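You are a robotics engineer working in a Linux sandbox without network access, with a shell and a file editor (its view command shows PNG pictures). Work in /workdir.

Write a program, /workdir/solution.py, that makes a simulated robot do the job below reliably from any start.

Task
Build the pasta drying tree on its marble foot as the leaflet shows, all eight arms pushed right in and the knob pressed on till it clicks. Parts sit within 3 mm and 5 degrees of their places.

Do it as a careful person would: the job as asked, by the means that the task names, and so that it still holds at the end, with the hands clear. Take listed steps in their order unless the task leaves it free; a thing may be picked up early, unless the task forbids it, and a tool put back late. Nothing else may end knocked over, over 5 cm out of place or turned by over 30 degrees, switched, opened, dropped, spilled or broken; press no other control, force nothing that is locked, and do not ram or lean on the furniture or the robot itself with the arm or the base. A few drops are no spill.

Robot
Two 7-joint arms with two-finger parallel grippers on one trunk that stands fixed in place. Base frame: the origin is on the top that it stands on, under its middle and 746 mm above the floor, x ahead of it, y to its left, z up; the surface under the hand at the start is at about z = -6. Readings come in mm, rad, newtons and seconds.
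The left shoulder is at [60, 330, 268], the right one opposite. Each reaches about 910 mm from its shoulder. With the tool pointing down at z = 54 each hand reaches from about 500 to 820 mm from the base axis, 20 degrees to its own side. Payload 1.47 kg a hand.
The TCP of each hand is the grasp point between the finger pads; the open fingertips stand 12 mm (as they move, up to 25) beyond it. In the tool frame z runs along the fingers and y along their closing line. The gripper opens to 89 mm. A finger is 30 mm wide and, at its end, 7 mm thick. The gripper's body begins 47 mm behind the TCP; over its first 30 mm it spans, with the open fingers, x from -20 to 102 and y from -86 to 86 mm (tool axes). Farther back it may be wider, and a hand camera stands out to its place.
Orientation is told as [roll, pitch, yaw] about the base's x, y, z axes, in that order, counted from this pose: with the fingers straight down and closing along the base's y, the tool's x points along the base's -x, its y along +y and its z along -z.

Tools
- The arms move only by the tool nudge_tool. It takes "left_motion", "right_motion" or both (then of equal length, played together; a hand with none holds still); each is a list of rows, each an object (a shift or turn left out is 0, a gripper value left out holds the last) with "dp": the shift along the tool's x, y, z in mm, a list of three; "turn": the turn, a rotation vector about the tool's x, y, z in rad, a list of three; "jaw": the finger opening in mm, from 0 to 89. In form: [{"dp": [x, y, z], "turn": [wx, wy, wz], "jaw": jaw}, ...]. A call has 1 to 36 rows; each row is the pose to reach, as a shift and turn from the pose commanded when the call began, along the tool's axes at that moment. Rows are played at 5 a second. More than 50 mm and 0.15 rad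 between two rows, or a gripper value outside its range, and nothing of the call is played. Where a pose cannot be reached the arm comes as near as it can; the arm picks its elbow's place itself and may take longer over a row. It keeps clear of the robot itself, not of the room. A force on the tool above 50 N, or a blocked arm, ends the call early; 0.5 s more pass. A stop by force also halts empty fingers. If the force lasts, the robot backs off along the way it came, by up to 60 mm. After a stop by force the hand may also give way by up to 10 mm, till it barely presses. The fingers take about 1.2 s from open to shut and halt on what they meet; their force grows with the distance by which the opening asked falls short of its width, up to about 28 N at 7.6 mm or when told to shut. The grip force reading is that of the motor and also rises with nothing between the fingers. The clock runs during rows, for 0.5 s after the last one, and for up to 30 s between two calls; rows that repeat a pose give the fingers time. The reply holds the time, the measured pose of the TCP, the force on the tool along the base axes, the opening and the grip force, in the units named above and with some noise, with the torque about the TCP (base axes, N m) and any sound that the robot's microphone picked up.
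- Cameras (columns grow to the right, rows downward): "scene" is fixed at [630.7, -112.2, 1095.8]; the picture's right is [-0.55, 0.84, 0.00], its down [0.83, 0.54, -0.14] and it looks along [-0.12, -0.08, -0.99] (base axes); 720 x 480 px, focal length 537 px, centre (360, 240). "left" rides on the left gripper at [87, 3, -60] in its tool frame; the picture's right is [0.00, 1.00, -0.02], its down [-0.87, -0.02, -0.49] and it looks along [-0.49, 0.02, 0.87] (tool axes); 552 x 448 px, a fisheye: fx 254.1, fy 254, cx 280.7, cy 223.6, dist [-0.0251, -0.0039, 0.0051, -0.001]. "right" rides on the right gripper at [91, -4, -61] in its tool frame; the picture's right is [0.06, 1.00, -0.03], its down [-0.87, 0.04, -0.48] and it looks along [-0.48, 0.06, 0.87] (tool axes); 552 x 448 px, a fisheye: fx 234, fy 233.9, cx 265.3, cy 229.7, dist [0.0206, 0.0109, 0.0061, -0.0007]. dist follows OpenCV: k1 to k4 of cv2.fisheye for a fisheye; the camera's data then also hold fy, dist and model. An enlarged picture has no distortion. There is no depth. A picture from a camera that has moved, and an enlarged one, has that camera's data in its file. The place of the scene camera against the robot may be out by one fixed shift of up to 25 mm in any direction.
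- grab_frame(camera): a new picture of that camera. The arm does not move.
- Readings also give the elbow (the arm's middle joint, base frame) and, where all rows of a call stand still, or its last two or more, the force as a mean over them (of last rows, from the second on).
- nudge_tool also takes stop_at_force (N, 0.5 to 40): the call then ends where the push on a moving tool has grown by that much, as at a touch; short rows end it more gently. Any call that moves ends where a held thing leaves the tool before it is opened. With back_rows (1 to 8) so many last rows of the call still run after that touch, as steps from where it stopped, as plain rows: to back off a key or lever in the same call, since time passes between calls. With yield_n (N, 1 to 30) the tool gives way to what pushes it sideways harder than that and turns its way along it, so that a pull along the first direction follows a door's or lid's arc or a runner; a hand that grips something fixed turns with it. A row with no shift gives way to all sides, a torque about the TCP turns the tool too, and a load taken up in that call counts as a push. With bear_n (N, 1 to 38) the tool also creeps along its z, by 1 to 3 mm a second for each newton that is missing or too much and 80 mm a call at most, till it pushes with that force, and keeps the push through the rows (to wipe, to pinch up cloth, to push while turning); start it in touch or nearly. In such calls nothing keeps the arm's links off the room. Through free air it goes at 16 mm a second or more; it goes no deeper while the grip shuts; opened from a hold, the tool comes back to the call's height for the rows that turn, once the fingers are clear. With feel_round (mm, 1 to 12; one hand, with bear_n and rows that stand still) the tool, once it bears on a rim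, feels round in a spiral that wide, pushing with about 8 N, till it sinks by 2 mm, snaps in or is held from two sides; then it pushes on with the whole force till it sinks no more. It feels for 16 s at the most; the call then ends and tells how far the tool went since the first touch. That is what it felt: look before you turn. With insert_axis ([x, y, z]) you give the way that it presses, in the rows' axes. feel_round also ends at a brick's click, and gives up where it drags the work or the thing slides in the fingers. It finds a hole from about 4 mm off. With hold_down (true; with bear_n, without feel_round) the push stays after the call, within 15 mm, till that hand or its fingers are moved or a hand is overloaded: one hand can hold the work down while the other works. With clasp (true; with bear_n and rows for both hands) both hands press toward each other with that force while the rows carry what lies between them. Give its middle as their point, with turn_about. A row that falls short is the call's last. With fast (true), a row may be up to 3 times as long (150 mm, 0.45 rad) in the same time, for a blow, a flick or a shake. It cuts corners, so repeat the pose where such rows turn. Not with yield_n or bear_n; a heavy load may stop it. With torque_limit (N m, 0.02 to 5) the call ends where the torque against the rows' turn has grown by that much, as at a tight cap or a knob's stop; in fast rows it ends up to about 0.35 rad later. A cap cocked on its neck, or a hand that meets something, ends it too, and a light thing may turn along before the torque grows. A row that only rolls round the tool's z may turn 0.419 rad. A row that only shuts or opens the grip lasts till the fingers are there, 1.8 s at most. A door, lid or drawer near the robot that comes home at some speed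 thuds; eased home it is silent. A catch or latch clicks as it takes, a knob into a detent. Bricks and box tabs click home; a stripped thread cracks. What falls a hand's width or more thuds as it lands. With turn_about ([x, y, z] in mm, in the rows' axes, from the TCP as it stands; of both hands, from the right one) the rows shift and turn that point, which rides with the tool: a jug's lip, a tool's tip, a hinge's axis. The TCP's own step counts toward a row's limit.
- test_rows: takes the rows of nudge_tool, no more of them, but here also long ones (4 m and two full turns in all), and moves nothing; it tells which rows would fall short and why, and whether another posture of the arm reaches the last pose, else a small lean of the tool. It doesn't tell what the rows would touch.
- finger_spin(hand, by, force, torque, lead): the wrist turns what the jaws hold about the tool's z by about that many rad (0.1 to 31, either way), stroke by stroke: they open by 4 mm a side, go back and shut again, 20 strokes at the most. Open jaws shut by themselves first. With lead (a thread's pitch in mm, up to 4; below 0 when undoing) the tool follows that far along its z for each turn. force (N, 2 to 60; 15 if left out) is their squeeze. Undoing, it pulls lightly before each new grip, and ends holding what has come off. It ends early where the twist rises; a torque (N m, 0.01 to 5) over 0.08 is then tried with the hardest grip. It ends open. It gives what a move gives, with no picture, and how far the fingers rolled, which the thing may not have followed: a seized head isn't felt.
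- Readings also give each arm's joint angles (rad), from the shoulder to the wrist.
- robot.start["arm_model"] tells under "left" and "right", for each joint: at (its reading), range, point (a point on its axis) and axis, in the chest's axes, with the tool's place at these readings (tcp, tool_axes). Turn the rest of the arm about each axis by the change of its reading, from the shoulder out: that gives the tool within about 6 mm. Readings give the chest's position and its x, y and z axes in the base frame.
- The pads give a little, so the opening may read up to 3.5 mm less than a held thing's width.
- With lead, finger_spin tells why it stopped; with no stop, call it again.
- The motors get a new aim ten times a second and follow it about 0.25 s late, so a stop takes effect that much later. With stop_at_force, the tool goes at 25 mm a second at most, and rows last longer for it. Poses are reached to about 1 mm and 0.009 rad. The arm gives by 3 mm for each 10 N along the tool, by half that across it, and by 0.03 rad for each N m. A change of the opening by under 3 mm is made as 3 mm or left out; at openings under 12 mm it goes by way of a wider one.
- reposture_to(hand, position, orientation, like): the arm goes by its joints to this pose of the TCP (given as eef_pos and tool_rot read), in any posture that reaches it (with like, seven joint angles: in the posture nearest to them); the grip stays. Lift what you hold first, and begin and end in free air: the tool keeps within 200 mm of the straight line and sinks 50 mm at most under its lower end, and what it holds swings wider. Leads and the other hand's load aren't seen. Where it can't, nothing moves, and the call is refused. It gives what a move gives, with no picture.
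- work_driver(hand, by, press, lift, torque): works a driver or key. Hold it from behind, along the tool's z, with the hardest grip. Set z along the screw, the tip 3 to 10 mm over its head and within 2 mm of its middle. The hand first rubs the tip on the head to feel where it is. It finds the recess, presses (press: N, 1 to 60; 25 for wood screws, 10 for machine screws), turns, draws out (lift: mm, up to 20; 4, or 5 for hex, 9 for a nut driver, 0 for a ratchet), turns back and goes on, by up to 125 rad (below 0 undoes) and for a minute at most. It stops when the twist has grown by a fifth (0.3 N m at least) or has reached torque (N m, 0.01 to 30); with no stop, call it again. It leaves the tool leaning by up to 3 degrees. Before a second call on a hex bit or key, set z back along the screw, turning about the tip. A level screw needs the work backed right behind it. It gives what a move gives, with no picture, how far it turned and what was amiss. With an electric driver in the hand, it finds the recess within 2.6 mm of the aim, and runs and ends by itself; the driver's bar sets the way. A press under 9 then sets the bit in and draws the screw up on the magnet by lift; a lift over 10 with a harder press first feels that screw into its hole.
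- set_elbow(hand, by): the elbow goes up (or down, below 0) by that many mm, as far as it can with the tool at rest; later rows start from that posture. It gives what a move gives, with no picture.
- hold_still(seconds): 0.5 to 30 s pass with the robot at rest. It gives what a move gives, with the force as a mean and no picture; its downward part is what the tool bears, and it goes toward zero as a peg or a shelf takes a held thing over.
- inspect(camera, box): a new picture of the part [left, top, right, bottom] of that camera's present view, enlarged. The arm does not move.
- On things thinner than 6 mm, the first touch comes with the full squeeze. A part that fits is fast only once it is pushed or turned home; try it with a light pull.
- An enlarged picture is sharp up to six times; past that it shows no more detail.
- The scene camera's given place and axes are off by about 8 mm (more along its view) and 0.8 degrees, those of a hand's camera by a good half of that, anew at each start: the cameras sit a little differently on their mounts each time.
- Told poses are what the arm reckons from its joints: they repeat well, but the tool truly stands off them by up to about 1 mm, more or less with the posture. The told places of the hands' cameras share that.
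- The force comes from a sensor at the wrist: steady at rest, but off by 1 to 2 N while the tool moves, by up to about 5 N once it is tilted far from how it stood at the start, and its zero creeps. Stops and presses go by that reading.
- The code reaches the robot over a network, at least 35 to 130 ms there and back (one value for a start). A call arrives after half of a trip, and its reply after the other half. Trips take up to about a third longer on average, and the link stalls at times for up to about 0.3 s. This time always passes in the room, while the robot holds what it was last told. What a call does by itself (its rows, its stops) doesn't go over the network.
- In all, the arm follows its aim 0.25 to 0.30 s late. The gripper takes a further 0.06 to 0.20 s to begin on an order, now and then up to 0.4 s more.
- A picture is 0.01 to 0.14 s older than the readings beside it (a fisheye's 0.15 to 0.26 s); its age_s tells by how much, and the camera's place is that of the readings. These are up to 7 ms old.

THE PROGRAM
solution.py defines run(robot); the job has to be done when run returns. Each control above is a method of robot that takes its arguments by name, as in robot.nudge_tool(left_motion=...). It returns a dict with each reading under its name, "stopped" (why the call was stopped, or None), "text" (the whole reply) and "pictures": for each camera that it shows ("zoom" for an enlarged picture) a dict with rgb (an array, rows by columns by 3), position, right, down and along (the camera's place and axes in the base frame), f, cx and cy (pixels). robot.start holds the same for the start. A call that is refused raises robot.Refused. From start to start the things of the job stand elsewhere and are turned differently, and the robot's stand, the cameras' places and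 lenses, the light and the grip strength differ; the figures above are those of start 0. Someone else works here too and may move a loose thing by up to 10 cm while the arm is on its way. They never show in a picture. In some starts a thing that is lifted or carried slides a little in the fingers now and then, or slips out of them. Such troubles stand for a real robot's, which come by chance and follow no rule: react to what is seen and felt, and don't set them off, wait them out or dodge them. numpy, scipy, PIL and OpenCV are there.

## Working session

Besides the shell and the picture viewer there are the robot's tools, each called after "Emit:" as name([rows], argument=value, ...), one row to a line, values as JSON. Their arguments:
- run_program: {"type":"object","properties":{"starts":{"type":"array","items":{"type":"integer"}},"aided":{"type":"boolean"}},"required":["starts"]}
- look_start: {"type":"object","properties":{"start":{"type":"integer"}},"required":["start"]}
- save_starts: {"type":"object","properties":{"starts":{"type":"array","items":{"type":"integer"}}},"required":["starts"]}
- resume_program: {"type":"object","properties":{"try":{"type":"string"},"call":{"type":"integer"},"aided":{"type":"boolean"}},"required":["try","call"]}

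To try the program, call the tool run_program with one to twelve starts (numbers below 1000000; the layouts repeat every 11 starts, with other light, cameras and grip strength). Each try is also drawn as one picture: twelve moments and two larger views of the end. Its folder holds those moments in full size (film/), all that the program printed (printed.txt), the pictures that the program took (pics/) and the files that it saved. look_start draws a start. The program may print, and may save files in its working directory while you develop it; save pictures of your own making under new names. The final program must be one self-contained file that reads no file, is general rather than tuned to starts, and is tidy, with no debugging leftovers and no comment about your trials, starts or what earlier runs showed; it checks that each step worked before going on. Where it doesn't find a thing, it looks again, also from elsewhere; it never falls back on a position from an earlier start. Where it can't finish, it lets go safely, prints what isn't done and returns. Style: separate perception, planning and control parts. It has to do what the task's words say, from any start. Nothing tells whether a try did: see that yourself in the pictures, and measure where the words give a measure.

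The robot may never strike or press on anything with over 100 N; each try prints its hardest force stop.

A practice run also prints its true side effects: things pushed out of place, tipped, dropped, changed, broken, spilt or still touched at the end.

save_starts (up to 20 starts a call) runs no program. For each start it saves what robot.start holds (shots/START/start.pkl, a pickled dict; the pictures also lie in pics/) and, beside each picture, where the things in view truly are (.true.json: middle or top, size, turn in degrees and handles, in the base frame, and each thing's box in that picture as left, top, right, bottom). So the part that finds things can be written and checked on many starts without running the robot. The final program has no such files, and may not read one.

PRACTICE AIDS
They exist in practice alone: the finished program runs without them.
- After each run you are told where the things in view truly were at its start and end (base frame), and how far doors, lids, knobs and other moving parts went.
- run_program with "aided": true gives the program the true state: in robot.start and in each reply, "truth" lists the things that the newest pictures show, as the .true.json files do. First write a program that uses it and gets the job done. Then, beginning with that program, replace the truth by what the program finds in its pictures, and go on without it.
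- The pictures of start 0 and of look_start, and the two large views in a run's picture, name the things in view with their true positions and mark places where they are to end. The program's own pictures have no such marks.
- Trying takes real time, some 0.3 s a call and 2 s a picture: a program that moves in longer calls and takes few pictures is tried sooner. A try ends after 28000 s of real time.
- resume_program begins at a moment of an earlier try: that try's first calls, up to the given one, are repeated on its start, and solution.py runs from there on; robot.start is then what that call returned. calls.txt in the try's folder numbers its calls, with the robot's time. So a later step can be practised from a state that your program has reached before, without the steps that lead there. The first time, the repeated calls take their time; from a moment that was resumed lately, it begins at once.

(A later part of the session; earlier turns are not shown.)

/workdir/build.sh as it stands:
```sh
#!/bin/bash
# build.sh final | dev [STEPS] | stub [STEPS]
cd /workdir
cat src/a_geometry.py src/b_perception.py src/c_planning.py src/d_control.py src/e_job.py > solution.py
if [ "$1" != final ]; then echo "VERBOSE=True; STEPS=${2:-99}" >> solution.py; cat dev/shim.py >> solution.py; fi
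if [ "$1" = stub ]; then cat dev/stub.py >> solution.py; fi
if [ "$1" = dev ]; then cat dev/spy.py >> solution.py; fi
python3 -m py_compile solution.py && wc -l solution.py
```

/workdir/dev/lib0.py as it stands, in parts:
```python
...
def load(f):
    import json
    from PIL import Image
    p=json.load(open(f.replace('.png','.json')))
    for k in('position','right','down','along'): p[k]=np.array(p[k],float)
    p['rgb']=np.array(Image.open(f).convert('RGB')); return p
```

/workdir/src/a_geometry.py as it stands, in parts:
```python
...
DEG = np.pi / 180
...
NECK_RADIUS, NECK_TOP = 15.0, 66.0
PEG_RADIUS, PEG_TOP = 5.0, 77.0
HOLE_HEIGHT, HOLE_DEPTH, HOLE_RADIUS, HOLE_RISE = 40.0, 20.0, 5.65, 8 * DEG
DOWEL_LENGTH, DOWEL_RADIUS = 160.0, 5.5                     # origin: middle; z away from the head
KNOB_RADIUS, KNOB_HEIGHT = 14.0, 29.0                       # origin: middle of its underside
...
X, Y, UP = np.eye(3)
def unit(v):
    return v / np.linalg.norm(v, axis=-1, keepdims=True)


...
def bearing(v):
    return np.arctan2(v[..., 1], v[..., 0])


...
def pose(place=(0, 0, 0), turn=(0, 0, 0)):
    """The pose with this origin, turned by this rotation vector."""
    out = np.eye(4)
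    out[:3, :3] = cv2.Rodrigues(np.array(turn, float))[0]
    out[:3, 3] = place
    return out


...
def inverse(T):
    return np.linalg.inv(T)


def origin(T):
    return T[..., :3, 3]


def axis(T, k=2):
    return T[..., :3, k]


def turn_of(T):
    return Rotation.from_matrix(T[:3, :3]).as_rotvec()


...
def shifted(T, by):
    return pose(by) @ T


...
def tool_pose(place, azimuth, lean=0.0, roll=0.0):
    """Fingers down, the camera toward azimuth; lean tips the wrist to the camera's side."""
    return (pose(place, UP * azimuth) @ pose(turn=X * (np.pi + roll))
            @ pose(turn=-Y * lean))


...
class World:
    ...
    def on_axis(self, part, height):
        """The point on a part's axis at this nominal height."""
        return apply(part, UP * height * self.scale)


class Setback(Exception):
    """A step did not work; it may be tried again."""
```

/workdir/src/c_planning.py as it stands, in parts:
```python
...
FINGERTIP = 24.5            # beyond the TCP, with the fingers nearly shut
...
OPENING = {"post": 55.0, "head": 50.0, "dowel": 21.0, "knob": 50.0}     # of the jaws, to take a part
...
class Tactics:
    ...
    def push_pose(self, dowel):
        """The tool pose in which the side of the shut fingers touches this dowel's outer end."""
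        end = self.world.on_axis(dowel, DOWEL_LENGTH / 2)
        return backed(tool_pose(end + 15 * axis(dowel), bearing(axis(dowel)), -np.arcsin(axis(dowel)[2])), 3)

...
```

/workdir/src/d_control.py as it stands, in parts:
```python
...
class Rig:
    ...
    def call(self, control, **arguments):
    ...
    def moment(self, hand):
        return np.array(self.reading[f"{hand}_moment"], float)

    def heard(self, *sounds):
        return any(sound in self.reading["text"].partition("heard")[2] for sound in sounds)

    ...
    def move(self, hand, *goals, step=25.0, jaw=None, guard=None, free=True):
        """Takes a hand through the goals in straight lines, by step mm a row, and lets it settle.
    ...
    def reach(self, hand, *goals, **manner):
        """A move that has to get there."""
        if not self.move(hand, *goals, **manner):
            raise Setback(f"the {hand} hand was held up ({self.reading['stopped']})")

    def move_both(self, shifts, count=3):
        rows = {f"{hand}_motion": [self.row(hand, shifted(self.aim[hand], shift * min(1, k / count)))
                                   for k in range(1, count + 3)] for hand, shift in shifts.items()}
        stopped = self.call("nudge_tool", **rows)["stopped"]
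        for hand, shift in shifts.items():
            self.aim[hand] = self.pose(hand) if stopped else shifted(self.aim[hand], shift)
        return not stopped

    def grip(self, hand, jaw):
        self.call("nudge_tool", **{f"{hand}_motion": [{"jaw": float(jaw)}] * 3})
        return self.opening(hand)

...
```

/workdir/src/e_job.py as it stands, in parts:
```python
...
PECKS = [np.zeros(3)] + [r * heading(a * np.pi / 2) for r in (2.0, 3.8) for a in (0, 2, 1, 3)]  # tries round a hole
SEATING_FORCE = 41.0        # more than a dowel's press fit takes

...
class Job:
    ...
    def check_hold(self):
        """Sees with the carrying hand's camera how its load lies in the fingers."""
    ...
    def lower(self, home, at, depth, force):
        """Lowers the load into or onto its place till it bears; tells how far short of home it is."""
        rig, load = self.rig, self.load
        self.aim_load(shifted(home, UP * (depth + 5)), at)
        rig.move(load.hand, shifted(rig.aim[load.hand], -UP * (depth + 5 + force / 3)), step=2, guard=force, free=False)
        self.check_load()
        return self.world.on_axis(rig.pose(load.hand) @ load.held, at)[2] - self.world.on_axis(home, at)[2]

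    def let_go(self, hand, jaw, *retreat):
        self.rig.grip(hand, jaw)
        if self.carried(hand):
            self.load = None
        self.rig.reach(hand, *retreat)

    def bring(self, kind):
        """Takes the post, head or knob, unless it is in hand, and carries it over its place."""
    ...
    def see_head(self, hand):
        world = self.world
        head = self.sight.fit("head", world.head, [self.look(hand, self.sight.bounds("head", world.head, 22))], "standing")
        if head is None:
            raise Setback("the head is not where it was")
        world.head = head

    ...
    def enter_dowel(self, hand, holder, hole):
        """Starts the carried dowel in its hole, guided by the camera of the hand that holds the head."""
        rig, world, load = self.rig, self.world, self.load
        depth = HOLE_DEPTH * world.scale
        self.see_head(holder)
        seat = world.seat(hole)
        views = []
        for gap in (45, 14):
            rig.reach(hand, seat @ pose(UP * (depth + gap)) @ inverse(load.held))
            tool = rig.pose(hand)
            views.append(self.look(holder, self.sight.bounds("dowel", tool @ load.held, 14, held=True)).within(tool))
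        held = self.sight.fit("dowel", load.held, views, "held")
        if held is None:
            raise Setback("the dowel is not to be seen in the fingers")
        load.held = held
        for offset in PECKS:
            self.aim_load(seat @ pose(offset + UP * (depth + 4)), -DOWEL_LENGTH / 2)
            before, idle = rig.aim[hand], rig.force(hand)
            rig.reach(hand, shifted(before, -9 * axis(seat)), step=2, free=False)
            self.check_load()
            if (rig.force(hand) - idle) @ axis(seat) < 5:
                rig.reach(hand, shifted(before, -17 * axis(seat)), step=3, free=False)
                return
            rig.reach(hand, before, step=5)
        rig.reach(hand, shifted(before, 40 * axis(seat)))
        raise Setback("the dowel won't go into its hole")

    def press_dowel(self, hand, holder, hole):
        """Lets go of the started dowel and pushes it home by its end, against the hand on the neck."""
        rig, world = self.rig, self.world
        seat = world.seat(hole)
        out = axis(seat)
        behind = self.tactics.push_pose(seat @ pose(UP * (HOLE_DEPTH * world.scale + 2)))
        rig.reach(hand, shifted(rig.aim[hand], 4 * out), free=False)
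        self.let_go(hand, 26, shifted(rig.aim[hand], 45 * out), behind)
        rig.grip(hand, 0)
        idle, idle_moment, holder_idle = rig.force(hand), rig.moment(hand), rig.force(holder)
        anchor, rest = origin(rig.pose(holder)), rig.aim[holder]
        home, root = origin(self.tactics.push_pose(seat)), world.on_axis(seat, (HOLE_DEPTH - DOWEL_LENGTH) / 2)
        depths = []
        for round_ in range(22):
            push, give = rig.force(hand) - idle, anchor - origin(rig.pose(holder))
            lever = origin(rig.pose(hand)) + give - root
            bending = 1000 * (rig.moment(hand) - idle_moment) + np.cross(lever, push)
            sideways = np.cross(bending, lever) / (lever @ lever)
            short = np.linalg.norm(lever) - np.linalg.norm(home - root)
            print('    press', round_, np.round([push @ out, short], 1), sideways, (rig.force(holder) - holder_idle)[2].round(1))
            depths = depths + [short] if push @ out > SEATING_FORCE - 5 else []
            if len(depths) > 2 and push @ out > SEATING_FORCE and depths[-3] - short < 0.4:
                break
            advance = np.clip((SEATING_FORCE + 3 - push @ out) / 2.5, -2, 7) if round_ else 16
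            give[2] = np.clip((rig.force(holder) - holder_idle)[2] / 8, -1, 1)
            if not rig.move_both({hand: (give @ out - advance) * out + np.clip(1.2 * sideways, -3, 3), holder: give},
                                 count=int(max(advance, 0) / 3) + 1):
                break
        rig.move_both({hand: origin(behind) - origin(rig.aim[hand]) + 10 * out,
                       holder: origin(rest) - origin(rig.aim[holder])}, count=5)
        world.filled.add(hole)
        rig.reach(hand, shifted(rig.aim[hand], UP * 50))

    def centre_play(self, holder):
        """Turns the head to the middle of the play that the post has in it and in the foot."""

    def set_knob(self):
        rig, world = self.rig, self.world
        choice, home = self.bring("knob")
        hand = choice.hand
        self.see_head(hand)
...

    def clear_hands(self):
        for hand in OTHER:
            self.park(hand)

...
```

```bash
cd /workdir && grep -v '^ *$' runs/023_start6/printed.txt | grep -v "^   \. \|  fit [dsk]" | cut -c1-130 | awk '/press/{printf "%s|", $0; next}{print "\n" $0}' | sed 's/    press //g; s/  */ /g' | grep -v '^$'; grep "turn_tree" -A1 runs/023_start6/printed.txt | cut -c1-150;  grep "## set_knob" -A40 runs/023_start6/printed.txt | grep -v '^ *$'| tail -22 | cut -c1-220
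```

```text
## get_ready call 0 t 0.0 real 0
## find_parts call 7 t 12.7 real 10
## measure_foot call 12 t 18.2 real 15
## set_post call 53 t 71.8 real 61
 fit post lying [0. 0. 0.] [([525.0, 19.0, 5.0], 55.0, 90)]
## set_head call 73 t 104.8 real 95
 fit head lying [ 0. 0. -0.5] [([462.0, -355.0, 31.0], 33.0, 0)]
 fit post standing [0. 0. 0.1] [([417.0, -119.0, 89.0], -132.0, 0)]
 fit head standing [-0. -0. 0.2] [([417.0, -119.0, 199.0], 48.0, 0)]
## free_knob call 97 t 139.0 real 133
## fit_arm call 118 t 174.0 real 169
 fit head standing [0. 0. 0.] [([417.0, -119.0, 199.0], 48.0, 0)]
 fit head standing [0. 0. 0.] [([417.0, -119.0, 199.0], 48.0, 0)]
0 [ 0. 22.4] [0. 0. 0.] 0.0|1 [ 5.5 12.2] [ 0.1 -0.1 -0.3] 1.8|2 [11. 12.1] [ 0.2 -0.1 -0.2] 3.1|3 [16.1 11.4] [ 0.1 -0.1 0.1] 4.6|4 [18.6 7.5] [ 0. -0.1 0.1] 5.4|5 [24. 6.8] [-0. 0.1 -0.4] 5.0|6 [28.8 5.4] [ 0.1 0.1 -0.7] 4.6|7 [32.3 3.5] [ 0.3 -0.1 -0.8] 5.6|8 [33.5 0.8] [ 0.2 0. -1.2] 4.6|9 [31. -5.3] [ 0.1 0.2 -1.5] 3.0|10 [35.3 -5.2] [ 0.4 -0.3 -0.2] 3.5|11 [38.8 -5.4] [ 0.2 -0.1 -0.4] 2.8|12 [40.5 -5.1] [ 0.2 -0.1 -0.8] 3.6|13 [41.2 -5.1] [-0. 0.1 -0.5] 3.7|
## fit_arm call 167 t 246.6 real 284
 fit head standing [0. 0. 0.] [([417.0, -119.0, 199.0], 47.0, 0)]
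 fit head standing [0. 0. 0.] [([417.0, -119.0, 199.0], 47.0, 0)]
0 [ 0. 22.2] [ 0. -0. 0.] 0.0|1 [ 8. 12.7] [-0.1 -0.2 0.3] 0.8|2 [12.1 9.1] [0.1 0. 0.2] 0.4|3 [15.5 4.3] [ 0.1 0.2 -0.2] 0.6|4 [19.5 1.2] [-0. 0.1 -0.5] -0.2|5 [22.3 -2.9] [ 0.2 0.3 -1. ] 0.2|6 [30.8 -4.1] [0.2 0.2 0.2] -0.1|7 [36.2 -4.2] [-0. -0. 0.2] -0.2|8 [38.9 -4.4] [-0. 0. -0.7] -0.1|9 [40.8 -4.6] [0.2 0.2 0. ] -0.2|10 [41.7 -4.7] [ 0.3 0.3 -0.3] -0.2|
## fit_arm call 216 t 320.2 real 400
 fit head standing [-1.4 -0.2 -0.4] [([415.0, -120.0, 199.0], 56.0, 0)]
 fit head standing [0. 0. 0.] [([415.0, -120.0, 199.0], 56.0, 0)]
0 [ 0. 22.2] [ 0. -0. 0.] 0.0|1 [10. 12.9] [-0.3 0.1 -0.2] 0.4|2 [15.4 12.5] [-0.2 0.1 -0.2] 0.7|3 [21.6 12.1] [-0. -0. -0.3] 1.5|4 [24.2 10.2] [ 0. -0.1 -0.2] 1.8|5 [24.4 4. ] [-0.1 0. -0.3] 1.6|6 [28.4 0.9] [ 0.1 -0.1 -0.5] 1.8|7 [32.4 -1.1] [-0.6 0.4 -0.5] 0.4|8 [35.3 -3.6] [-0.5 0.3 -0.7] 0.6|9 [37.6 -4.7] [-0.5 0.3 -0.2] 0.6|10 [39.1 -4.8] [-0. -0. -0.6] 1.0|11 [40.9 -4.9] [-0.1 0. -0.2] 1.1|12 [40.5 -4.9] [-0.1 -0. -0.9] 1.1|13 [43. -4.9] [ 0.1 -0.1 0.1] 1.4|
## fit_arm call 279 t 421.5 real 560
 fit head standing [ 2. 1.3 -0.2] [([418.0, -117.0, 199.0], 32.0, 0)]
 fit head standing [0. 0. 0.] [([418.0, -117.0, 199.0], 32.0, 0)]
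0 [ 0. 22.6] [ 0. 0. -0.] 0.0|1 [ 9.1 13.3] [ 0.4 0.2 -0.2] 0.8|2 [16.2 12.5] [ 0.3 0.2 -0.2] 2.9|3 [23.5 11.9] [ 0.2 0.1 -0.1] 3.7|4 [28.2 9.6] [-0. -0. -0.1] 5.0|5 [33.6 8.7] [ 0. -0.1 -0.7] 6.1|6 [37.4 8.2] [ 0.2 -0.1 -0.9] 5.6|7 [39.6 7.8] [-0. -0.1 -0.7] 5.0|8 [40.7 7.1] [ 0. -0.1 -0.8] 4.4|9 [41.4 7. ] [ 0.4 0.1 -0.7] 4.6|10 [42.3 6.8] [ 0.4 0.2 -0.4] 3.4|
## fit_arm call 337 t 514.7 real 710
 fit head standing [0. 0. 0.] [([418.0, -117.0, 199.0], 36.0, 0)]
 fit head standing [0. 0. 0.] [([418.0, -117.0, 199.0], 35.0, 0)]
0 [ 0. 22.1] [0. 0. 0.] 0.0|1 [ 6.6 12.2] [ 0.1 -0. -0.1] 2.1|2 [10.7 9.8] [-0.1 -0. 0.2] 3.4|3 [14.3 6.7] [-0.3 0.1 -0.3] 2.9|4 [20.1 5.6] [ 0. 0.1 -0.6] 4.2|5 [24.2 3.4] [ 0.1 0.1 -1.1] 4.9|6 [26.4 -1. ] [-0. 0.2 -1.9] 3.9|7 [29.8 -5. ] [-0.6 0.2 -0.5] 4.7|8 [34.8 -5. ] [-0.4 0.1 -0.1] 3.7|9 [38.4 -5.1] [-0.5 0.1 0.4] 4.2|10 [40.3 -5.2] [-0. 0.1 -0.7] 3.4|11 [41.2 -5.4] [-0.3 0.1 -0.5] 3.5|
## fit_arm call 385 t 588.9 real 835
 fit head standing [-0.4 -1.2 -0.6] [([417.0, -120.0, 199.0], -18.0, 0)]
 fit head standing [0. 0. 0.] [([417.0, -120.0, 199.0], -18.0, 0)]
0 [ 0. 22.4] [ 0. 0. -0.] 0.0|1 [ 9.4 13.2] [ 0.1 0. -0.1] 1.9|2 [13.3 10.4] [-0. -0. -0.] 2.7|3 [17.8 7.4] [ 0.1 -0.1 -0.6] 3.7|4 [23.9 5.9] [ 0.1 -0. -0.5] 5.1|5 [29.9 4.9] [ 0.2 -0.1 -1.5] 5.4|6 [34.1 3.1] [ 0.1 -0.2 -1.6] 5.4|7 [35.2 1.3] [ 0. -0.2 -1.8] 6.2|8 [33. -4.6] [ 0.3 -0.1 -1.5] 4.4|9 [38.1 -4.6] [ 0.3 0.1 -0.2] 3.8|10 [40. -4.8] [ 0.6 0.2 -0.7] 4.1|11 [42.1 -4.9] [ 0.3 0.1 -0.5] 4.6|
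## fit_arm call 445 t 689.4 real 1010
 fit head standing [0. 0. 0.] [([417.0, -120.0, 199.0], -17.0, 0)]
 fit head standing [0. 0. 0.] [([417.0, -120.0, 199.0], -17.0, 0)]
0 [ 0. 22.] [ 0. -0. 0.] 0.0|1 [ 7.5 11.7] [0.2 0.1 0.2] 0.3|2 [11.3 8.5] [0.2 0.1 0.1] -0.1|3 [12.5 2.9] [0. 0. 0.1] -0.2|4 [15.9 -1.5] [-0.1 0.1 -0.8] -0.1|5 [22.1 -3.9] [-0.2 -0.1 0.1] 0.0|6 [30.8 -4.3] [-0.6 -0.3 0. ] 1.7|7 [33.5 -4.6] [-0.3 -0.1 -0.9] 0.1|8 [37.3 -5.1] [-0.3 -0.1 -0.8] 1.5|9 [40.2 -5.1] [-0.7 -0.4 0.1] 0.1|10 [42.1 -5.6] [ 0. -0. 0.5] 1.4|11 [41. -5.5] [-0.3 -0.1 -0.7] 0.1|
## fit_arm call 493 t 761.0 real 1139
 fit head standing [-2.1 -0.7 -0.1] [([413.0, -122.0, 199.0], 66.0, 0)]
 fit head standing [0. 0. 0.] [([413.0, -122.0, 199.0], 66.0, 0)]
0 [ 0. 22.6] [ 0. 0. -0.] 0.0|1 [ 9.3 12.7] [-0. 0. 0.2] 1.3|2 [16.4 12.8] [-0.2 -0. 0.3] 2.7|3 [24. 12.3] [-0.3 -0.1 0.2] 4.5|4 [26.7 8.2] [-0.1 -0. 0. ] 4.1|5 [34. 7.7] [-0. -0.2 -0.8] 5.7|6 [36.8 7. ] [ 0.1 -0.1 -1. ] 5.0|7 [39.3 6.2] [-0. -0.2 -1.2] 6.1|8 [40.5 5.1] [ 0. -0.1 -0.9] 5.3|9 [39.9 4.6] [-0.2 -0.1 -0.6] 4.1|10 [40.9 4. ] [-0.2 -0.2 -0.9] 4.3|11 [41.7 3.1] [ 0.2 -0.1 -0.9] 3.2|12 [40.9 1.8] [-0.3 -0.2 -0.6] 2.9|13 [39. -1.4] [-0.2 -0.2 -0.9] 2.7|14 [37.8 -4.9] [-0. -0.1 -1.2] 1.2|15 [39.8 -5.2] [-0.4 -0.1 0.7] 1.2|16 [42.9 -5.1] [0.3 0.1 0.3] 1.8|
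## set_knob call 555 t 862.6 real 1330
 fit head standing [0. 0. 0.] [([413.0, -122.0, 199.0], 65.0, 0)]
## clear_hands call 579 t 904.9 real 1389
## end call 581 t 907.8 real 1392 filled 8
   . 219 turn_tree rep l 326.1 [302.7 -15.7 294. ] F [0.4 0.2 0.1] M [-0.04, 0.06, -0.02] o 0.0 dq 0.02 
   . 220 turn_tree rep l 328.6 [359.8 -65.5 263.5] F [ 0.  -0.1  0.4] M [0.01, -0.01, -0.02] o 0.0 dq 0.01 
   . 221 turn_tree nud l 330.4 [359.9 -65.7 263.7] F [0.1 0.1 0.2] M [-0.03, 0.01, -0.02] o 36.0  
   . 222 turn_tree nud l 333.4 [359.7 -65.7 213.9] F [ 0.  -0.1  0. ] M [-0.02, 0.0, -0.02] o 36.0  
   . 223 turn_tree nud l 335.2 [359.7 -65.7 213.9] F [ 0.  -0.1  0.1] M [0.0, -0.01, -0.02] o 10.8  
   . 224 turn_tree nud l 337.8 [347.8 -82.  214.2] F [-0.4  0.4  0.7] M [-0.08, 0.07, -0.59] o 11.2  
   . 225 let_go nud l 339.8 [347.9 -82.  214.1] F [-0.1  0.1  0.4] M [0.0, -0.01, -0.03] o 29.5  
--
   . 282 turn_tree rep l 427.4 [349.7 -75.7 263.8] F [-0.1 -0.1  0.3] M [0.0, -0.03, -0.03] o 50.5 dq 0.07 
   . 283 turn_tree nud l 429.0 [349.9 -75.9 264. ] F [ 0.  -0.1  0.4] M [0.01, -0.01, -0.04] o 36.5  
   . 284 turn_tree nud l 432.0 [350.3 -76.4 213.8] F [ 0.2 -0.2  0.2] M [0.03, 0.02, -0.03] o 36.5  
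   . 285 turn_tree nud l 434.3 [350.3 -76.4 213.8] F [ 0.2 -0.2  0.3] M [0.01, 0.01, -0.02] o 10.8  
   . 286 turn_tree nud l 436.9 [380.3 -49.2 214.4] F [0.2 0.5 0.5] M [0.0, -0.09, 0.56] o 11.2  
   . 287 let_go nud l 438.5 [380.3 -49.2 214.3] F [0.1 0.1 0.4] M [-0.02, 0.0, -0.03] o 29.5  
--
   . 387 turn_tree rep r 593.8 [ 420.9 -112.9  296.2] F [ 0.  -0.7 -0.8] M [0.11, 0.01, 0.0] o 50.5 dq 0.00 
   . 388 turn_tree rep r 595.5 [482.7 -72.1 263.8] F [-0.2 -0.4 -0.8] M [0.06, -0.02, 0.0] o 50.5 dq 0.02 
   . 389 turn_tree nud r 597.1 [482.6 -72.  264. ] F [ 0.1 -0.5 -0.6] M [0.05, -0.02, 0.0] o 36.5  
   . 390 turn_tree nud r 600.1 [482.  -71.9 213.7] F [ 0.1 -0.5 -0.5] M [0.08, -0.01, 0.01] o 36.5  
   . 391 turn_tree nud r 602.0 [482.  -72.  213.6] F [ 0.1 -0.6 -0.5] M [0.05, 0.02, 0.02] o 10.8  
   . 392 turn_tree nud r 606.1 [ 489.2 -149.9  214.2] F [ 0.1 -0.8 -0.3] M [0.03, 0.12, 0.6] o 11.2  
   . 393 let_go nud r 607.8 [ 489.1 -150.2  213.8] F [ 0.2 -0.4 -0.5] M [0.09, 0.02, 0.0] o 30.0  
--
   . 496 turn_tree rep r 767.9 [487.  -83.  263.6] F [ 0.  -0.6 -0.4] M [0.1, 0.01, 0.01] o 50.5 dq 0.01 
   . 497 turn_tree nud r 769.5 [486.7 -83.2 263.6] F [-0.1 -0.7 -0.2] M [0.13, 0.01, 0.0] o 36.5  
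   . 498 turn_tree nud r 772.5 [486.3 -83.1 213.8] F [ 0.  -0.6 -0.3] M [0.12, -0.02, 0.02] o 36.5  
   . 499 turn_tree nud r 774.3 [486.3 -83.1 213.8] F [ 0.1 -0.6 -0.1] M [0.08, 0.0, 0.01] o 10.8  
   . 500 turn_tree nud r 780.1 [380.2 -51.2 214.2] F [-0.3 -0.2  0. ] M [0.08, 0.08, -0.59] o 11.2  
   . 501 let_go nud r 781.7 [380.2 -51.2 214.1] F [-0.1 -0.6 -0.1] M [0.07, 0.04, 0.01] o 30.0  
   . 560 locate nud l 871.2 [128.3 -88.9 118.5] F [-0.4 -0.2  0. ] M [0.02, -0.02, -0.04] o 56.0  
   . 562 locate nud l 872.7 [163.  -89.6 118.1] F [ 0.2 -0.3 -0.1] M [0.04, -0.02, -0.04] o 56.0  
  fit knob lying [ 0.   0.2 -0.4] [([163.0, -89.0, 6.0], -2.0, 0)]
   . 564 take nud l 874.4 [163.3 -88.4  57.8] F [-0.2 -0.6 -0.1] M [0.07, -0.03, -0.03] o 50.0  
   . 565 take nud l 878.0 [162.9 -89.1  20.2] F [-0.1 -0.3  0.1] M [0.06, -0.02, -0.03] o 50.0  
   . 566 take nud l 879.8 [162.9 -89.1  20.2] F [-0.1 -0.2  0.3] M [0.04, -0.04, -0.02] o 28.0  
   . 567 take nud l 882.4 [163.2 -88.8 117.7] F [-0.2 -0.2 -0. ] M [0.03, -0.03, -0.04] o 28.0  
   . 568 bring rep l 883.8 [ 244.2 -136.5  256.2] F [-0.3 -0.2  0.1] M [0.03, -0.04, -0.04] o 28.0 dq 0.03 
   . 569 bring rep l 885.1 [ 413.5 -121.9  305. ] F [ 0.2 -0.1 -0.4] M [0.01, 0.03, -0.04] o 28.0 dq 0.02 
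   . 570 bring nud l 886.3 [ 413.2 -122.   305.6] F [-0.3 -0.4 -0.3] M [0.05, -0.03, -0.04] o 28.0  
  fit head standing [0. 0. 0.] [([413.0, -122.0, 199.0], 65.0, 0)]
   . 573 aim_load nud l 888.0 [ 413.1 -122.2  272.2] F [-0.  -0.4 -0.4] M [0.06, 0.0, -0.04] o 28.0  
   . 574 lower nud l 891.5 [ 413.9 -123.1  255.9] F [-0.6  0.5 10.2] M [0.08, -0.01, -0.03] o 28.0  
   . 575 let_go nud l 893.7 [ 413.7 -123.1  256. ] F [-0.3 -0.5  0.2] M [0.1, -0.04, -0.04] o 49.5  
   . 576 let_go nud l 895.3 [ 413.2 -122.2  294.5] F [-0.3 -0.1  0.1] M [0.03, -0.04, -0.04] o 49.5  
   . 577 set_knob nud l 897.3 [ 413.2 -122.2  294.5] F [-0.3 -0.2  0. ] M [0.02, -0.03, -0.05] o 0.0  
   . 578 set_knob nud l 902.5 [ 415.1 -123.4  280.2] F [-1.   0.9 18.8] M [0.13, 0.0, -0.04] o 0.0  ['heard: snap']
   . 579 set_knob nud l 904.9 [ 413.1 -121.9  330.4] F [-0.2 -0.3 -0.2] M [0.07, -0.03, -0.04] o 0.0  
## clear_hands call 579 t 904.9 real 1389
   . 580 park rep l 906.4 [470.7 169.8 370.7] F [-0.3 -0.3  0. ] M [0.04, -0.05, -0.04] o 0.0 dq 0.02 
   . 581 park rep l 907.8 [359.1 380.2 345.2] F [-0.5 -0.3  0. ] M [0.04, -0.07, -0.03] o 0.0 dq 0.01 
## end call 581 t 907.8 real 1392 filled 8
```

```bash
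cd /workdir && python3 - <<'E'
import pickle,numpy as np
L=pickle.load(open('runs/023_start6/log.pkl','rb'))
for e in L:
    if e['f']=='fit' and e['kind']=='head' and e['how']=='standing':
        t=e['views'][-1]['truth']; n=e['views'][-1]['n']
        if not t: continue
        h=[x for x in t if x['name']=='round head'][0]
        print(n,h['centre'],h['yaw'],h['tilt'],h['foot_top_z'],[(round(np.hypot(*(np.array(x['centre'])-h['centre'])[:2]),1),x['centre'][2],x['tilt'],x['foot_top_z']) for x in t if x['name']=='dowel arm' and x['centre'][2]>100][:4])
E
grep -n "press_dowel" runs/023_start6/printed.txt | awk '$3>=315 && $3<=335' | cut -c1-130
```

```text
97 [417.0, -119.0, 199.0] 48.0 0 [160.0, 238.0] []
135 [417.0, -119.0, 199.0] 48.0 0 [160.0, 238.0] [(np.float64(169.9), 219.0, 8, [202.0, 235.0])]
139 [417.0, -119.0, 199.0] 48.0 0 [160.0, 238.0] [(np.float64(169.9), 219.0, 8, [202.0, 235.0])]
186 [417.0, -119.0, 199.0] 47.0 0 [160.0, 238.0] [(np.float64(98.4), 206.0, 7, [191.0, 221.0]), (np.float64(169.9), 219.0, 8, [202.0, 235.0])]
190 [417.0, -119.0, 199.0] 47.0 0 [159.0, 238.0] [(np.float64(98.4), 206.0, 7, [191.0, 221.0]), (np.float64(169.2), 219.0, 8, [202.0, 235.0])]
247 [415.0, -120.0, 199.0] 56.0 0 [160.0, 238.0] [(np.float64(168.7), 219.0, 8, [203.0, 236.0]), (np.float64(98.7), 206.0, 7, [191.0, 221.0]), (np.float64(98.5), 206.0, 7, [191.0, 221.0])]
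251 [415.0, -120.0, 199.0] 56.0 0 [160.0, 238.0] [(np.float64(168.7), 219.0, 8, [203.0, 236.0]), (np.float64(98.7), 206.0, 7, [191.0, 221.0]), (np.float64(98.5), 206.0, 7, [191.0, 221.0])]
307 [418.0, -117.0, 199.0] 32.0 0 [160.0, 238.0] [(np.float64(170.4), 219.0, 8, [202.0, 235.0]), (np.float64(98.7), 206.0, 7, [191.0, 221.0]), (np.float64(97.6), 206.0, 6, [191.0, 220.0]), (np.float64(98.3), 206.0, 6, [191.0, 220.0])]
311 [418.0, -117.0, 199.0] 32.0 0 [160.0, 238.0] [(np.float64(170.4), 219.0, 8, [202.0, 235.0]), (np.float64(98.7), 206.0, 7, [191.0, 221.0]), (np.float64(97.6), 206.0, 6, [191.0, 220.0]), (np.float64(98.3), 206.0, 6, [191.0, 220.0])]
355 [418.0, -117.0, 199.0] 36.0 0 [160.0, 238.0] [(np.float64(109.3), 210.0, 9, [192.0, 227.0]), (np.float64(97.8), 206.0, 7, [191.0, 221.0]), (np.float64(98.2), 205.0, 6, [191.0, 220.0]), (np.float64(97.9), 206.0, 6, [191.0, 220.0])]
359 [418.0, -117.0, 199.0] 35.0 0 [160.0, 238.0] [(np.float64(109.3), 210.0, 9, [192.0, 227.0]), (np.float64(97.8), 206.0, 7, [191.0, 221.0]), (np.float64(98.2), 205.0, 6, [191.0, 220.0]), (np.float64(97.9), 206.0, 6, [191.0, 220.0])]
414 [417.0, -120.0, 199.0] -18.0 0 [160.0, 238.0] [(np.float64(109.2), 209.0, 8, [192.0, 225.0]), (np.float64(98.1), 206.0, 6, [191.0, 220.0]), (np.float64(97.7), 206.0, 6, [191.0, 220.0]), (np.float64(97.7), 205.0, 6, [191.0, 219.0])]
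418 [417.0, -120.0, 199.0] -18.0 0 [160.0, 238.0] [(np.float64(109.6), 209.0, 8, [192.0, 225.0]), (np.float64(98.4), 206.0, 6, [191.0, 220.0]), (np.float64(97.7), 206.0, 6, [191.0, 220.0]), (np.float64(97.7), 205.0, 6, [191.0, 219.0])]
462 [417.0, -120.0, 199.0] -17.0 0 [160.0, 238.0] [(np.float64(109.4), 208.0, 7, [192.0, 223.0]), (np.float64(97.5), 206.0, 6, [191.0, 220.0]), (np.float64(98.4), 205.0, 6, [191.0, 220.0]), (np.float64(98.4), 205.0, 6, [191.0, 219.0])]
466 [417.0, -120.0, 199.0] -17.0 0 [159.0, 238.0] [(np.float64(109.8), 208.0, 7, [192.0, 223.0]), (np.float64(97.8), 205.0, 6, [191.0, 220.0]), (np.float64(98.0), 206.0, 6, [191.0, 220.0]), (np.float64(98.0), 205.0, 6, [191.0, 219.0])]
519 [413.0, -122.0, 199.0] 66.0 0 [160.0, 238.0] [(np.float64(170.0), 219.0, 8, [202.0, 235.0]), (np.float64(109.6), 206.0, 6, [192.0, 221.0]), (np.float64(98.2), 205.0, 6, [191.0, 219.0]), (np.float64(98.4), 205.0, 6, [191.0, 219.0])]
523 [413.0, -122.0, 199.0] 66.0 0 [160.0, 238.0] [(np.float64(170.0), 219.0, 8, [202.0, 235.0]), (np.float64(109.6), 206.0, 6, [192.0, 220.0]), (np.float64(98.2), 205.0, 6, [191.0, 219.0]), (np.float64(98.4), 205.0, 6, [191.0, 219.0])]
571 [413.0, -122.0, 199.0] 65.0 0 [160.0, 238.0] [(np.float64(98.1), 206.0, 7, [191.0, 221.0]), (np.float64(110.1), 205.0, 5, [192.0, 218.0]), (np.float64(98.5), 205.0, 6, [191.0, 219.0]), (np.float64(98.8), 205.0, 6, [191.0, 219.0])]
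379:   . 320 press_dowel nud r 487.8 [ 490.3 -231.7  232.6] F [ 1.2 -2.8 -2.1] M [-0.12, -0.16, 0.03] o 11.2  
382:   . 323 press_dowel nud r 493.2 [ 533.5 -301.4  228.4] F [-0.1 -0.3 -0.3] M [0.05, 0.0, 0.01] o 0.0  
384:   . 324 press_dowel nud l 495.4 [ 416.8 -115.5  240. ] F [-3.4  4.8  1. ] M [-0.09, -0.07, 0.02] o 30.5  
385:   . 324 press_dowel nud r 495.4 [ 526.7 -292.5  227.9] F [ 5.1 -7.8  0.7] M [0.03, -0.04, 0.01] o 0.0  
387:   . 325 press_dowel nud l 497.0 [ 416.7 -115.1  240.1] F [-6.7  9.7  3.2] M [0.02, 0.04, 0.11] o 30.5  
388:   . 325 press_dowel nud r 497.0 [ 526.1 -291.5  227.9] F [  8.7 -13.8   1.9] M [0.02, 0.0, 0.01] o 0.0  
390:   . 326 press_dowel nud l 498.6 [ 417.3 -115.4  240.1] F [-10.4  15.3   4. ] M [0.21, 0.21, 0.18] o 30.5  
391:   . 326 press_dowel nud r 498.6 [ 525.7 -291.7  228. ] F [ 12.2 -20.1   3. ] M [-0.03, 0.0, 0.02] o 0.0  
393:   . 327 press_dowel nud l 500.2 [ 417.  -115.   240.2] F [-12.2  19.1   5.3] M [0.38, 0.3, 0.18] o 30.5  
394:   . 327 press_dowel nud r 500.2 [ 524.2 -289.2  228.7] F [ 14.4 -24.2   3.7] M [-0.04, -0.04, 0.02] o 0.0  
396:   . 328 press_dowel nud l 501.8 [ 416.9 -115.6  240.2] F [-15.   24.1   6.4] M [0.47, 0.28, 0.13] o 30.5  
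397:   . 328 press_dowel nud r 501.8 [ 523.5 -289.2  228.1] F [ 17.2 -28.9   3.8] M [-0.07, -0.03, 0.02] o 0.0  
399:   . 329 press_dowel nud l 503.2 [ 417.3 -115.7  240.1] F [-16.9  26.9   5.8] M [0.47, 0.37, 0.08] o 30.5  
400:   . 329 press_dowel nud r 503.2 [ 522.8 -289.5  227.3] F [ 19.1 -32.2   4.2] M [-0.05, -0.05, 0.03] o 0.0  
402:   . 330 press_dowel nud l 504.4 [ 417.5 -115.8  240.3] F [-17.9  28.7   5.3] M [0.47, 0.35, 0.05] o 30.5  
403:   . 330 press_dowel nud r 504.4 [ 522.8 -289.4  226.6] F [ 20.  -34.1   4.3] M [-0.11, -0.03, 0.02] o 0.0  
405:   . 331 press_dowel nud l 505.6 [ 417.4 -116.8  240.1] F [-17.8  29.6   4.7] M [0.57, 0.35, 0.04] o 30.5  
406:   . 331 press_dowel nud r 505.6 [ 523.2 -289.4  225.8] F [ 20.8 -35.    4.5] M [-0.07, -0.01, 0.02] o 0.0  
408:   . 332 press_dowel nud l 506.9 [ 417.3 -117.1  240.1] F [-18.3  29.9   4.9] M [0.57, 0.35, -0.01] o 30.5  
409:   . 332 press_dowel nud r 506.9 [ 523.  -289.7  225.3] F [ 21.6 -35.2   4.7] M [-0.06, 0.01, 0.01] o 0.0  
411:   . 333 press_dowel nud l 508.1 [ 417.2 -117.1  240.1] F [-18.4  30.3   3.7] M [0.57, 0.31, -0.02] o 30.5  
412:   . 333 press_dowel nud r 508.1 [ 523.2 -289.3  224.9] F [ 22.1 -36.    5. ] M [-0.03, -0.03, 0.03] o 0.0  
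414:   . 334 press_dowel nud l 510.1 [ 418.1 -117.   239.8] F [ 0.1 -0.1  0.5] M [0.02, 0.03, -0.03] o 30.5  
415:   . 334 press_dowel nud r 510.1 [ 538.3 -309.9  230.2] F [ 0.3 -0.2 -0.3] M [0.02, 0.01, -0.01] o 0.0  
416:   . 335 press_dowel nud r 511.5 [ 538.4 -310.1  280.6] F [-0.2 -0.5 -0.2] M [0.01, 0.0, 0.0] o 0.0  
```

```bash
cd /workdir && python3 - <<'E'
p='src/a_geometry.py'; s=open(p).read()
s=s.replace("40.0, 20.0, 5.65, 8 * DEG","39.0, 22.5, 5.65, 6 * DEG")
open(p,'w').write(s)
p='src/e_job.py'; s=open(p).read()
a=s.index("    def press_dowel(")
b=s.index("    def clear_hands")
s=s[:a]+'''    def press_dowel(self, hand, holder, hole):
        """Lets go of the started dowel and pushes it home by its end, against the hand on the neck."""
        rig, world = self.rig, self.world
        seat = world.seat(hole)
        behind = self.tactics.push_pose(seat @ pose(UP * (HOLE_DEPTH * world.scale + 2)))
        self.let_go(hand, 26, shifted(rig.aim[hand], 45 * axis(seat)), behind)
        world.filled.add(hole)
        rig.grip(hand, 0)
        rest = origin(rig.aim[holder])
        for _ in range(4):
            home = self.push_end(hand, holder, seat)
            rig.move_both({hand: origin(behind) - origin(rig.aim[hand]), holder: rest - origin(rig.aim[holder])}, 5)
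            if home:
                break
        else:
            print("NOT HOME")
        rig.reach(hand, shifted(rig.aim[hand], UP * 50))

    def push_end(self, hand, holder, seat):
        """Pushes harder and harder. The holder keeps its place; the pusher yields so as not to bend
        the dowel, which would jam. Tells whether the dowel has met the bottom of its hole."""
        rig, out = self.rig, axis(seat)
        idle, idle_moment, holder_idle = rig.force(hand), rig.moment(hand), rig.force(holder)
        anchor, root = origin(rig.pose(holder)), self.world.on_axis(seat, (HOLE_DEPTH - DOWEL_LENGTH) / 2)
        length = np.linalg.norm(origin(self.tactics.push_pose(seat)) - root)
        shifts, hard_at = {hand: -20 * out, holder: 4 * out}, []
        for _ in range(18):
            if not rig.move_both(shifts, int(np.linalg.norm(shifts[hand]) / 4) + 1):
                break
            push, give = rig.force(hand) - idle, anchor - origin(rig.pose(holder))
            lever = origin(rig.pose(hand)) + give - root
            bending = 1000 * (rig.moment(hand) - idle_moment) + np.cross(lever, push)
            sideways = np.cross(bending, lever) / (lever @ lever)
            force, short = push @ out, np.linalg.norm(lever) - length
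            print('    press', np.round([force, short], 1), sideways, (rig.force(holder) - holder_idle)[2].round(1))
            hard_at = hard_at + [short] if force > SEATING_FORCE - 8 else []
            if len(hard_at) > 2 and force > SEATING_FORCE and short < 0.5 and hard_at[-3] - short < 0.7:
                return True
            advance = np.clip((SEATING_FORCE + 4 - force) / 2, -2, 7)
            give[2] = np.clip((rig.force(holder) - holder_idle)[2] / 6, -1, 1)
            shifts = {hand: (give @ out - advance) * out + np.clip((2.5 if short > 0 else 1) * sideways, -3, 3),
                      holder: give + 0.25 * advance * unit(out * [1, 1, 0])}
        return False

    def centre_play(self, holder):
        """Turns the head to the middle of the play that the post has in it and in the foot."""
        rig = self.rig
        start, idle, stops = rig.aim[holder], rig.moment(holder)[2], []
        for sense in (1, -1):
            rig.twist(holder, sense * 22 * DEG, 0.12)
            stops.append(turn_of(inverse(start) @ rig.pose(holder))[2])
            print('    twist', np.degrees(stops), rig.moment(holder))
        rig.move(holder, start @ pose(turn=UP * np.mean(stops)), step=2, free=False)

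    def set_knob(self):
        rig, world = self.rig, self.world
        choice, home = self.bring("knob")
        hand = choice.hand
        self.see_head(hand)
        home = shifted(home, world.on_axis(world.head, NECK_TOP) - origin(home))
        for offset in PECKS:
            self.check_hold()
            short = self.lower(shifted(home, offset), 0, (PEG_TOP - NECK_TOP) * world.scale, 12)
            print('    knob short', short)
            if rig.heard("snap", "click") or short < 7:
                break
            rig.reach(hand, shifted(rig.aim[hand], UP * 20), step=10)
        else:
            raise Setback("the knob won't go onto its peg")
        clicked = rig.heard("snap", "click")
        top = tool_pose(world.on_axis(world.head, NECK_TOP + KNOB_HEIGHT) + UP * FINGERTIP, bearing(axis(rig.aim[hand], 0)))
        self.let_go(hand, OPENING["knob"], shifted(rig.aim[hand], UP * 40), shifted(top, UP * 14))
        rig.grip(hand, 0)
        idle, sink = rig.force(hand), 18
        for _ in range(12):
            astray = (origin(top) - origin(rig.pose(hand))) * [1, 1, 0]
            rig.move(hand, shifted(rig.aim[hand], astray - UP * sink), step=3, free=False)
            force, clicked = (rig.force(hand) - idle)[2], clicked or rig.heard("snap", "click")
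            print('    knob', force, rig.pose(hand)[2, 3] - top[2, 3], clicked)
            if force > (20 if clicked else SEATING_FORCE):
                break
            sink = np.clip((SEATING_FORCE + 3 - force) / 3, 1, 5)
        rig.reach(hand, shifted(top, UP * 50), step=10)

'''+s[b:]
s=s.replace('''                rig.reach(hand, shifted(before, -17 * axis(seat)), step=3, free=False)
''','''                rig.reach(hand, shifted(before, -19 * axis(seat)), shifted(before, -13 * axis(seat)), step=2, free=False)
''')
s=s.replace("SEATING_FORCE = 41.0 ","SEATING_FORCE = 40.0 ")
open(p,'w').write(s)
p='src/d_control.py'; s=open(p).read()
s=s.replace('''    def grip(self''','''    def twist(self, hand, angle, torque):
        """Turns a hand slowly round its fingers' axis till it meets this torque."""
        rows = [{"turn": [0, 0, angle * k / 30]} for k in range(1, 31)]
        self.call("nudge_tool", **{f"{hand}_motion": rows}, torque_limit=torque)
        self.aim[hand] = self.pose(hand)

    def grip(self''')
open(p,'w').write(s)
E
./build.sh stub
```

```text
1466 solution.py
```

Emit:
run_program(starts=[11,12,14,15], aided=true)

```text
start 11: the program ran to its end; ended at 603 s after 392 calls; force stops 0; side effects: none; picture: runs/024_start11/film.png
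truly, at the start (base frame, mm): marble foot middle [251.0, -212.0, 6.0], turned 47.0 degrees; square post middle [446.0, -97.0, 6.0], turned -110.0 degrees; round head middle [377.0, -333.0, 31.0], turned 96.0 degrees; dowel arm middle [644.0, -260.0, 11.0], turned -110.0 degrees; dowel arm middle [606.0, -247.0, 11.0], turned -110.0 degrees; dowel arm middle [568.0, -233.0, 11.0], turned -110.0 degrees; dowel arm middle [541.0, -230.0, 11.0], turned -110.0 degrees; dowel arm middle [304.0, -15.0, 11.0], turned -125.0 degrees; dowel arm middle [271.0, 8.0, 11.0], turned -125.0 degrees; dowel arm middle [238.0, 31.0, 11.0], turned -125.0 degrees; dowel arm middle [205.0, 55.0, 11.0], turned -125.0 degrees; green knob middle [125.0, -48.0, 8.0], turned -172.0 degrees; leaflet middle [333.0, -643.0, 129.0], turned 135.0 degrees; dowel rest middle [587.0, -240.0, 2.0], turned 160.0 degrees; dowel rest middle [255.0, 20.0, 2.0], turned 145.0 degrees
truly, at the end (base frame, mm): marble foot middle [293.0, -197.0, 6.0], turned 107.0 degrees; square post middle [293.0, -197.0, 86.0], turned -71.0 degrees; round head middle [293.0, -197.0, 190.0], turned -159.0 degrees; dowel arm middle [644.0, -260.0, 11.0], turned -110.0 degrees; dowel arm middle [606.0, -247.0, 11.0], turned -110.0 degrees; dowel arm middle [569.0, -233.0, 11.0], turned -110.0 degrees; dowel arm middle [542.0, -230.0, 11.0], turned -110.0 degrees; dowel arm middle [257.0, -111.0, 196.0], turned -67.0 degrees; dowel arm middle [131.0, -156.0, -1.0], turned -70.0 degrees; dowel arm middle [379.0, -162.0, 196.0], turned -157.0 degrees; dowel arm middle [206.0, 54.0, 11.0], turned -125.0 degrees; green knob middle [515.0, -92.0, 8.0], turned -171.0 degrees; dowel rest middle [587.0, -240.0, 2.0], turned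 160.0 degrees; dowel rest middle [255.0, 20.0, 2.0], turned 145.0 degrees; leaflet middle [333.0, -643.0, 129.0], turned 135.0 degrees
                                                                                                                                                                                                                                                                                                                                                                                                                                                                                                                                                                                                                                                                                                                                                                                                                                                                                                                                                                                                                                                                                                                                                                                                                                                                                                                                                                                                                                                                                                                                                                                                                                                                                                                                                                                                                                                                                                                                                                                                                                                                                                                                                                                                                                                                                                                                                        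                                                                                                                                                                                                 
## end call 392 t 603.5 real 838 filled 3

start 12: the program ran to its end; ended at 705 s after 456 calls; force stops 0; side effects: none; picture: runs/024_start12/film.png
truly, at the start (base frame, mm): marble foot middle [394.0, -92.0, 4.0], turned -12.0 degrees; square post middle [498.0, 45.0, 4.0], turned 29.0 degrees; round head middle [555.0, -356.0, 28.0], turned 164.0 degrees; dowel arm middle [758.0, -275.0, 5.0], turned -145.0 degrees; dowel arm middle [736.0, -242.0, 8.0], turned -145.0 degrees; dowel arm middle [713.0, -209.0, 8.0], turned -145.0 degrees; dowel arm middle [690.0, -176.0, 5.0], turned -145.0 degrees; dowel arm middle [237.0, 22.0, 8.0], turned -127.0 degrees; dowel arm middle [198.0, 47.0, 8.0], turned -120.0 degrees; dowel arm middle [163.0, 67.0, 8.0], turned -120.0 degrees; dowel arm middle [127.0, 87.0, 8.0], turned -120.0 degrees; green knob middle [289.0, -32.0, 5.0], turned 138.0 degrees; leaflet middle [449.0, -616.0, 123.0], turned 140.0 degrees; dowel rest middle [180.0, 57.0, 0.0], turned 150.0 degrees; dowel rest middle [720.0, -227.0, 0.0], turned 102.0 degrees
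truly, at the end (base frame, mm): marble foot middle [396.0, -98.0, 4.0], turned -11.0 degrees; square post middle [396.0, -98.0, 83.0], turned -99.0 degrees; round head middle [396.0, -98.0, 188.0], turned -97.0 degrees; dowel arm middle [758.0, -275.0, 5.0], turned -145.0 degrees; dowel arm middle [736.0, -242.0, 8.0], turned -145.0 degrees; dowel arm middle [713.0, -209.0, 8.0], turned -145.0 degrees; dowel arm middle [690.0, -176.0, 5.0], turned -145.0 degrees; dowel arm middle [327.0, -193.0, 26.0], turned 89.0 degrees; dowel arm middle [301.0, -79.0, 17.0], turned -2.0 degrees; dowel arm middle [622.0, -105.0, -3.0], turned 104.0 degrees; dowel arm middle [472.0, -196.0, 16.0], turned 148.0 degrees; green knob middle [590.0, -366.0, 5.0], turned 2.0 degrees; dowel rest middle [394.0, -185.0, 21.0], turned 6.0 degrees
                                                                                                                                                                                                                                                                                                                                                                                                                                                                                                                                                                                                                                                                                                                                                                                                                                                                                                                                                                                                                                                                                                                                                                                                                                                                                                                                                                                                                                                                                                                                                                                                                           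                                                                                                                                                                                                                                                                                                                                                                                                                                                                                                                                                                                                                                                                                                                                                                                                                                                                                                                             
## end call 456 t 704.5 real 1123 filled 2

start 14: the program ran to its end; ended at 175 s after 131 calls; force stops 0; side effects: none; picture: runs/024_start14/film.png
truly, at the start (base frame, mm): marble foot middle [165.0, 62.0, 4.0], turned 83.0 degrees; square post middle [379.0, 41.0, 4.0], turned -169.0 degrees; round head middle [48.0, -147.0, 31.0], turned 154.0 degrees; dowel arm middle [274.0, -226.0, 9.0], turned -165.0 degrees; dowel arm middle [258.0, -185.0, 9.0], turned -165.0 degrees; dowel arm middle [247.0, -143.0, 9.0], turned -165.0 degrees; dowel arm middle [235.0, -101.0, 9.0], turned -165.0 degrees; dowel arm middle [295.0, 334.0, 9.0], turned -148.0 degrees; dowel arm middle [273.0, 372.0, 9.0], turned -148.0 degrees; dowel arm middle [250.0, 409.0, 9.0], turned -148.0 degrees; dowel arm middle [227.0, 446.0, 9.0], turned -148.0 degrees; green knob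 middle [-41.0, 201.0, 6.0], turned 27.0 degrees; dowel rest middle [252.0, -164.0, 0.0], turned 105.0 degrees; dowel rest middle [261.0, 390.0, 0.0], turned 122.0 degrees
truly, at the end (base frame, mm): marble foot middle [165.0, 62.0, 4.0], turned 83.0 degrees; square post middle [379.0, 41.0, 4.0], turned -169.0 degrees; round head middle [48.0, -147.0, 31.0], turned 154.0 degrees; dowel arm middle [274.0, -226.0, 9.0], turned -165.0 degrees; dowel arm middle [258.0, -185.0, 9.0], turned -165.0 degrees; dowel arm middle [247.0, -143.0, 9.0], turned -165.0 degrees; dowel arm middle [235.0, -101.0, 9.0], turned -165.0 degrees; dowel arm middle [295.0, 334.0, 9.0], turned -148.0 degrees; dowel arm middle [273.0, 372.0, 9.0], turned -148.0 degrees; dowel arm middle [250.0, 409.0, 9.0], turned -148.0 degrees; dowel arm middle [227.0, 446.0, 9.0], turned -148.0 degrees; dowel rest middle [252.0, -164.0, 0.0], turned 105.0 degrees; dowel rest middle [261.0, 390.0, 0.0], turned 122.0 degrees
                                                                                                                                                                                                                                                                                                                                                                                                                                                                                                                                                                                                                                                                                                                                                                                                                                                                                                                                                                                                                                                                                                                                                                                                                                                                                                                                                                                                                                                  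                                                                                                                                                                                                                                                                                                                                                                                                                                                                                                                                                                                                                                                                                                                                                                                                                                                                                                                                                                                                                                                                                                       
## end call 131 t 174.5 real 179 filled 0

start 15: the program ran to its end; ended at 176 s after 136 calls; force stops 0; side effects: none; picture: runs/024_start15/film.png
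truly, at the start (base frame, mm): marble foot middle [171.0, 90.0, 9.0], turned -89.0 degrees; square post middle [335.0, 194.0, 9.0], turned 178.0 degrees; round head middle [32.0, -130.0, 36.0], turned 96.0 degrees; dowel arm middle [236.0, -217.0, 14.0], turned -169.0 degrees; dowel arm middle [228.0, -174.0, 14.0], turned -169.0 degrees; dowel arm middle [220.0, -130.0, 14.0], turned -169.0 degrees; dowel arm middle [211.0, -87.0, 14.0], turned -169.0 degrees; dowel arm middle [223.0, 359.0, 14.0], turned -167.0 degrees; dowel arm middle [213.0, 403.0, 14.0], turned -167.0 degrees; dowel arm middle [203.0, 446.0, 14.0], turned -167.0 degrees; dowel arm middle [188.0, 511.0, 9.0], turned -173.0 degrees; green knob middle [-4.0, 190.0, 11.0], turned 62.0 degrees; dowel rest middle [224.0, -152.0, 5.0], turned 101.0 degrees; dowel rest middle [208.0, 424.0, 5.0], turned 103.0 degrees
truly, at the end (base frame, mm): marble foot middle [171.0, 90.0, 9.0], turned -89.0 degrees; square post middle [335.0, 194.0, 9.0], turned 178.0 degrees; round head middle [32.0, -130.0, 36.0], turned 96.0 degrees; dowel arm middle [236.0, -217.0, 14.0], turned -169.0 degrees; dowel arm middle [228.0, -174.0, 14.0], turned -169.0 degrees; dowel arm middle [220.0, -130.0, 14.0], turned -169.0 degrees; dowel arm middle [211.0, -87.0, 14.0], turned -169.0 degrees; dowel arm middle [223.0, 359.0, 14.0], turned -167.0 degrees; dowel arm middle [213.0, 403.0, 14.0], turned -167.0 degrees; dowel arm middle [203.0, 446.0, 14.0], turned -167.0 degrees; dowel arm middle [188.0, 511.0, 9.0], turned -173.0 degrees; green knob middle [-4.0, 190.0, 11.0], turned 62.0 degrees; dowel rest middle [224.0, -152.0, 5.0], turned 101.0 degrees; dowel rest middle [208.0, 424.0, 5.0], turned 103.0 degrees
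                                                                                                                                                                                                                                                                                                                                                                                                                                                                                                                                                                                                                                                                                                                                                                                                                                                                                                                                                                                                                                                                                                                                                                                                                                                                                                                                                                                                                                                                                                                                                                                                                                                                                                                                                                                                                                                                                                                                                                                                                                                                                                                                                                                                                                                                                                                                                                                                                                                                                                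                                                         
## end call 136 t 176.1 real 187 filled 0
```

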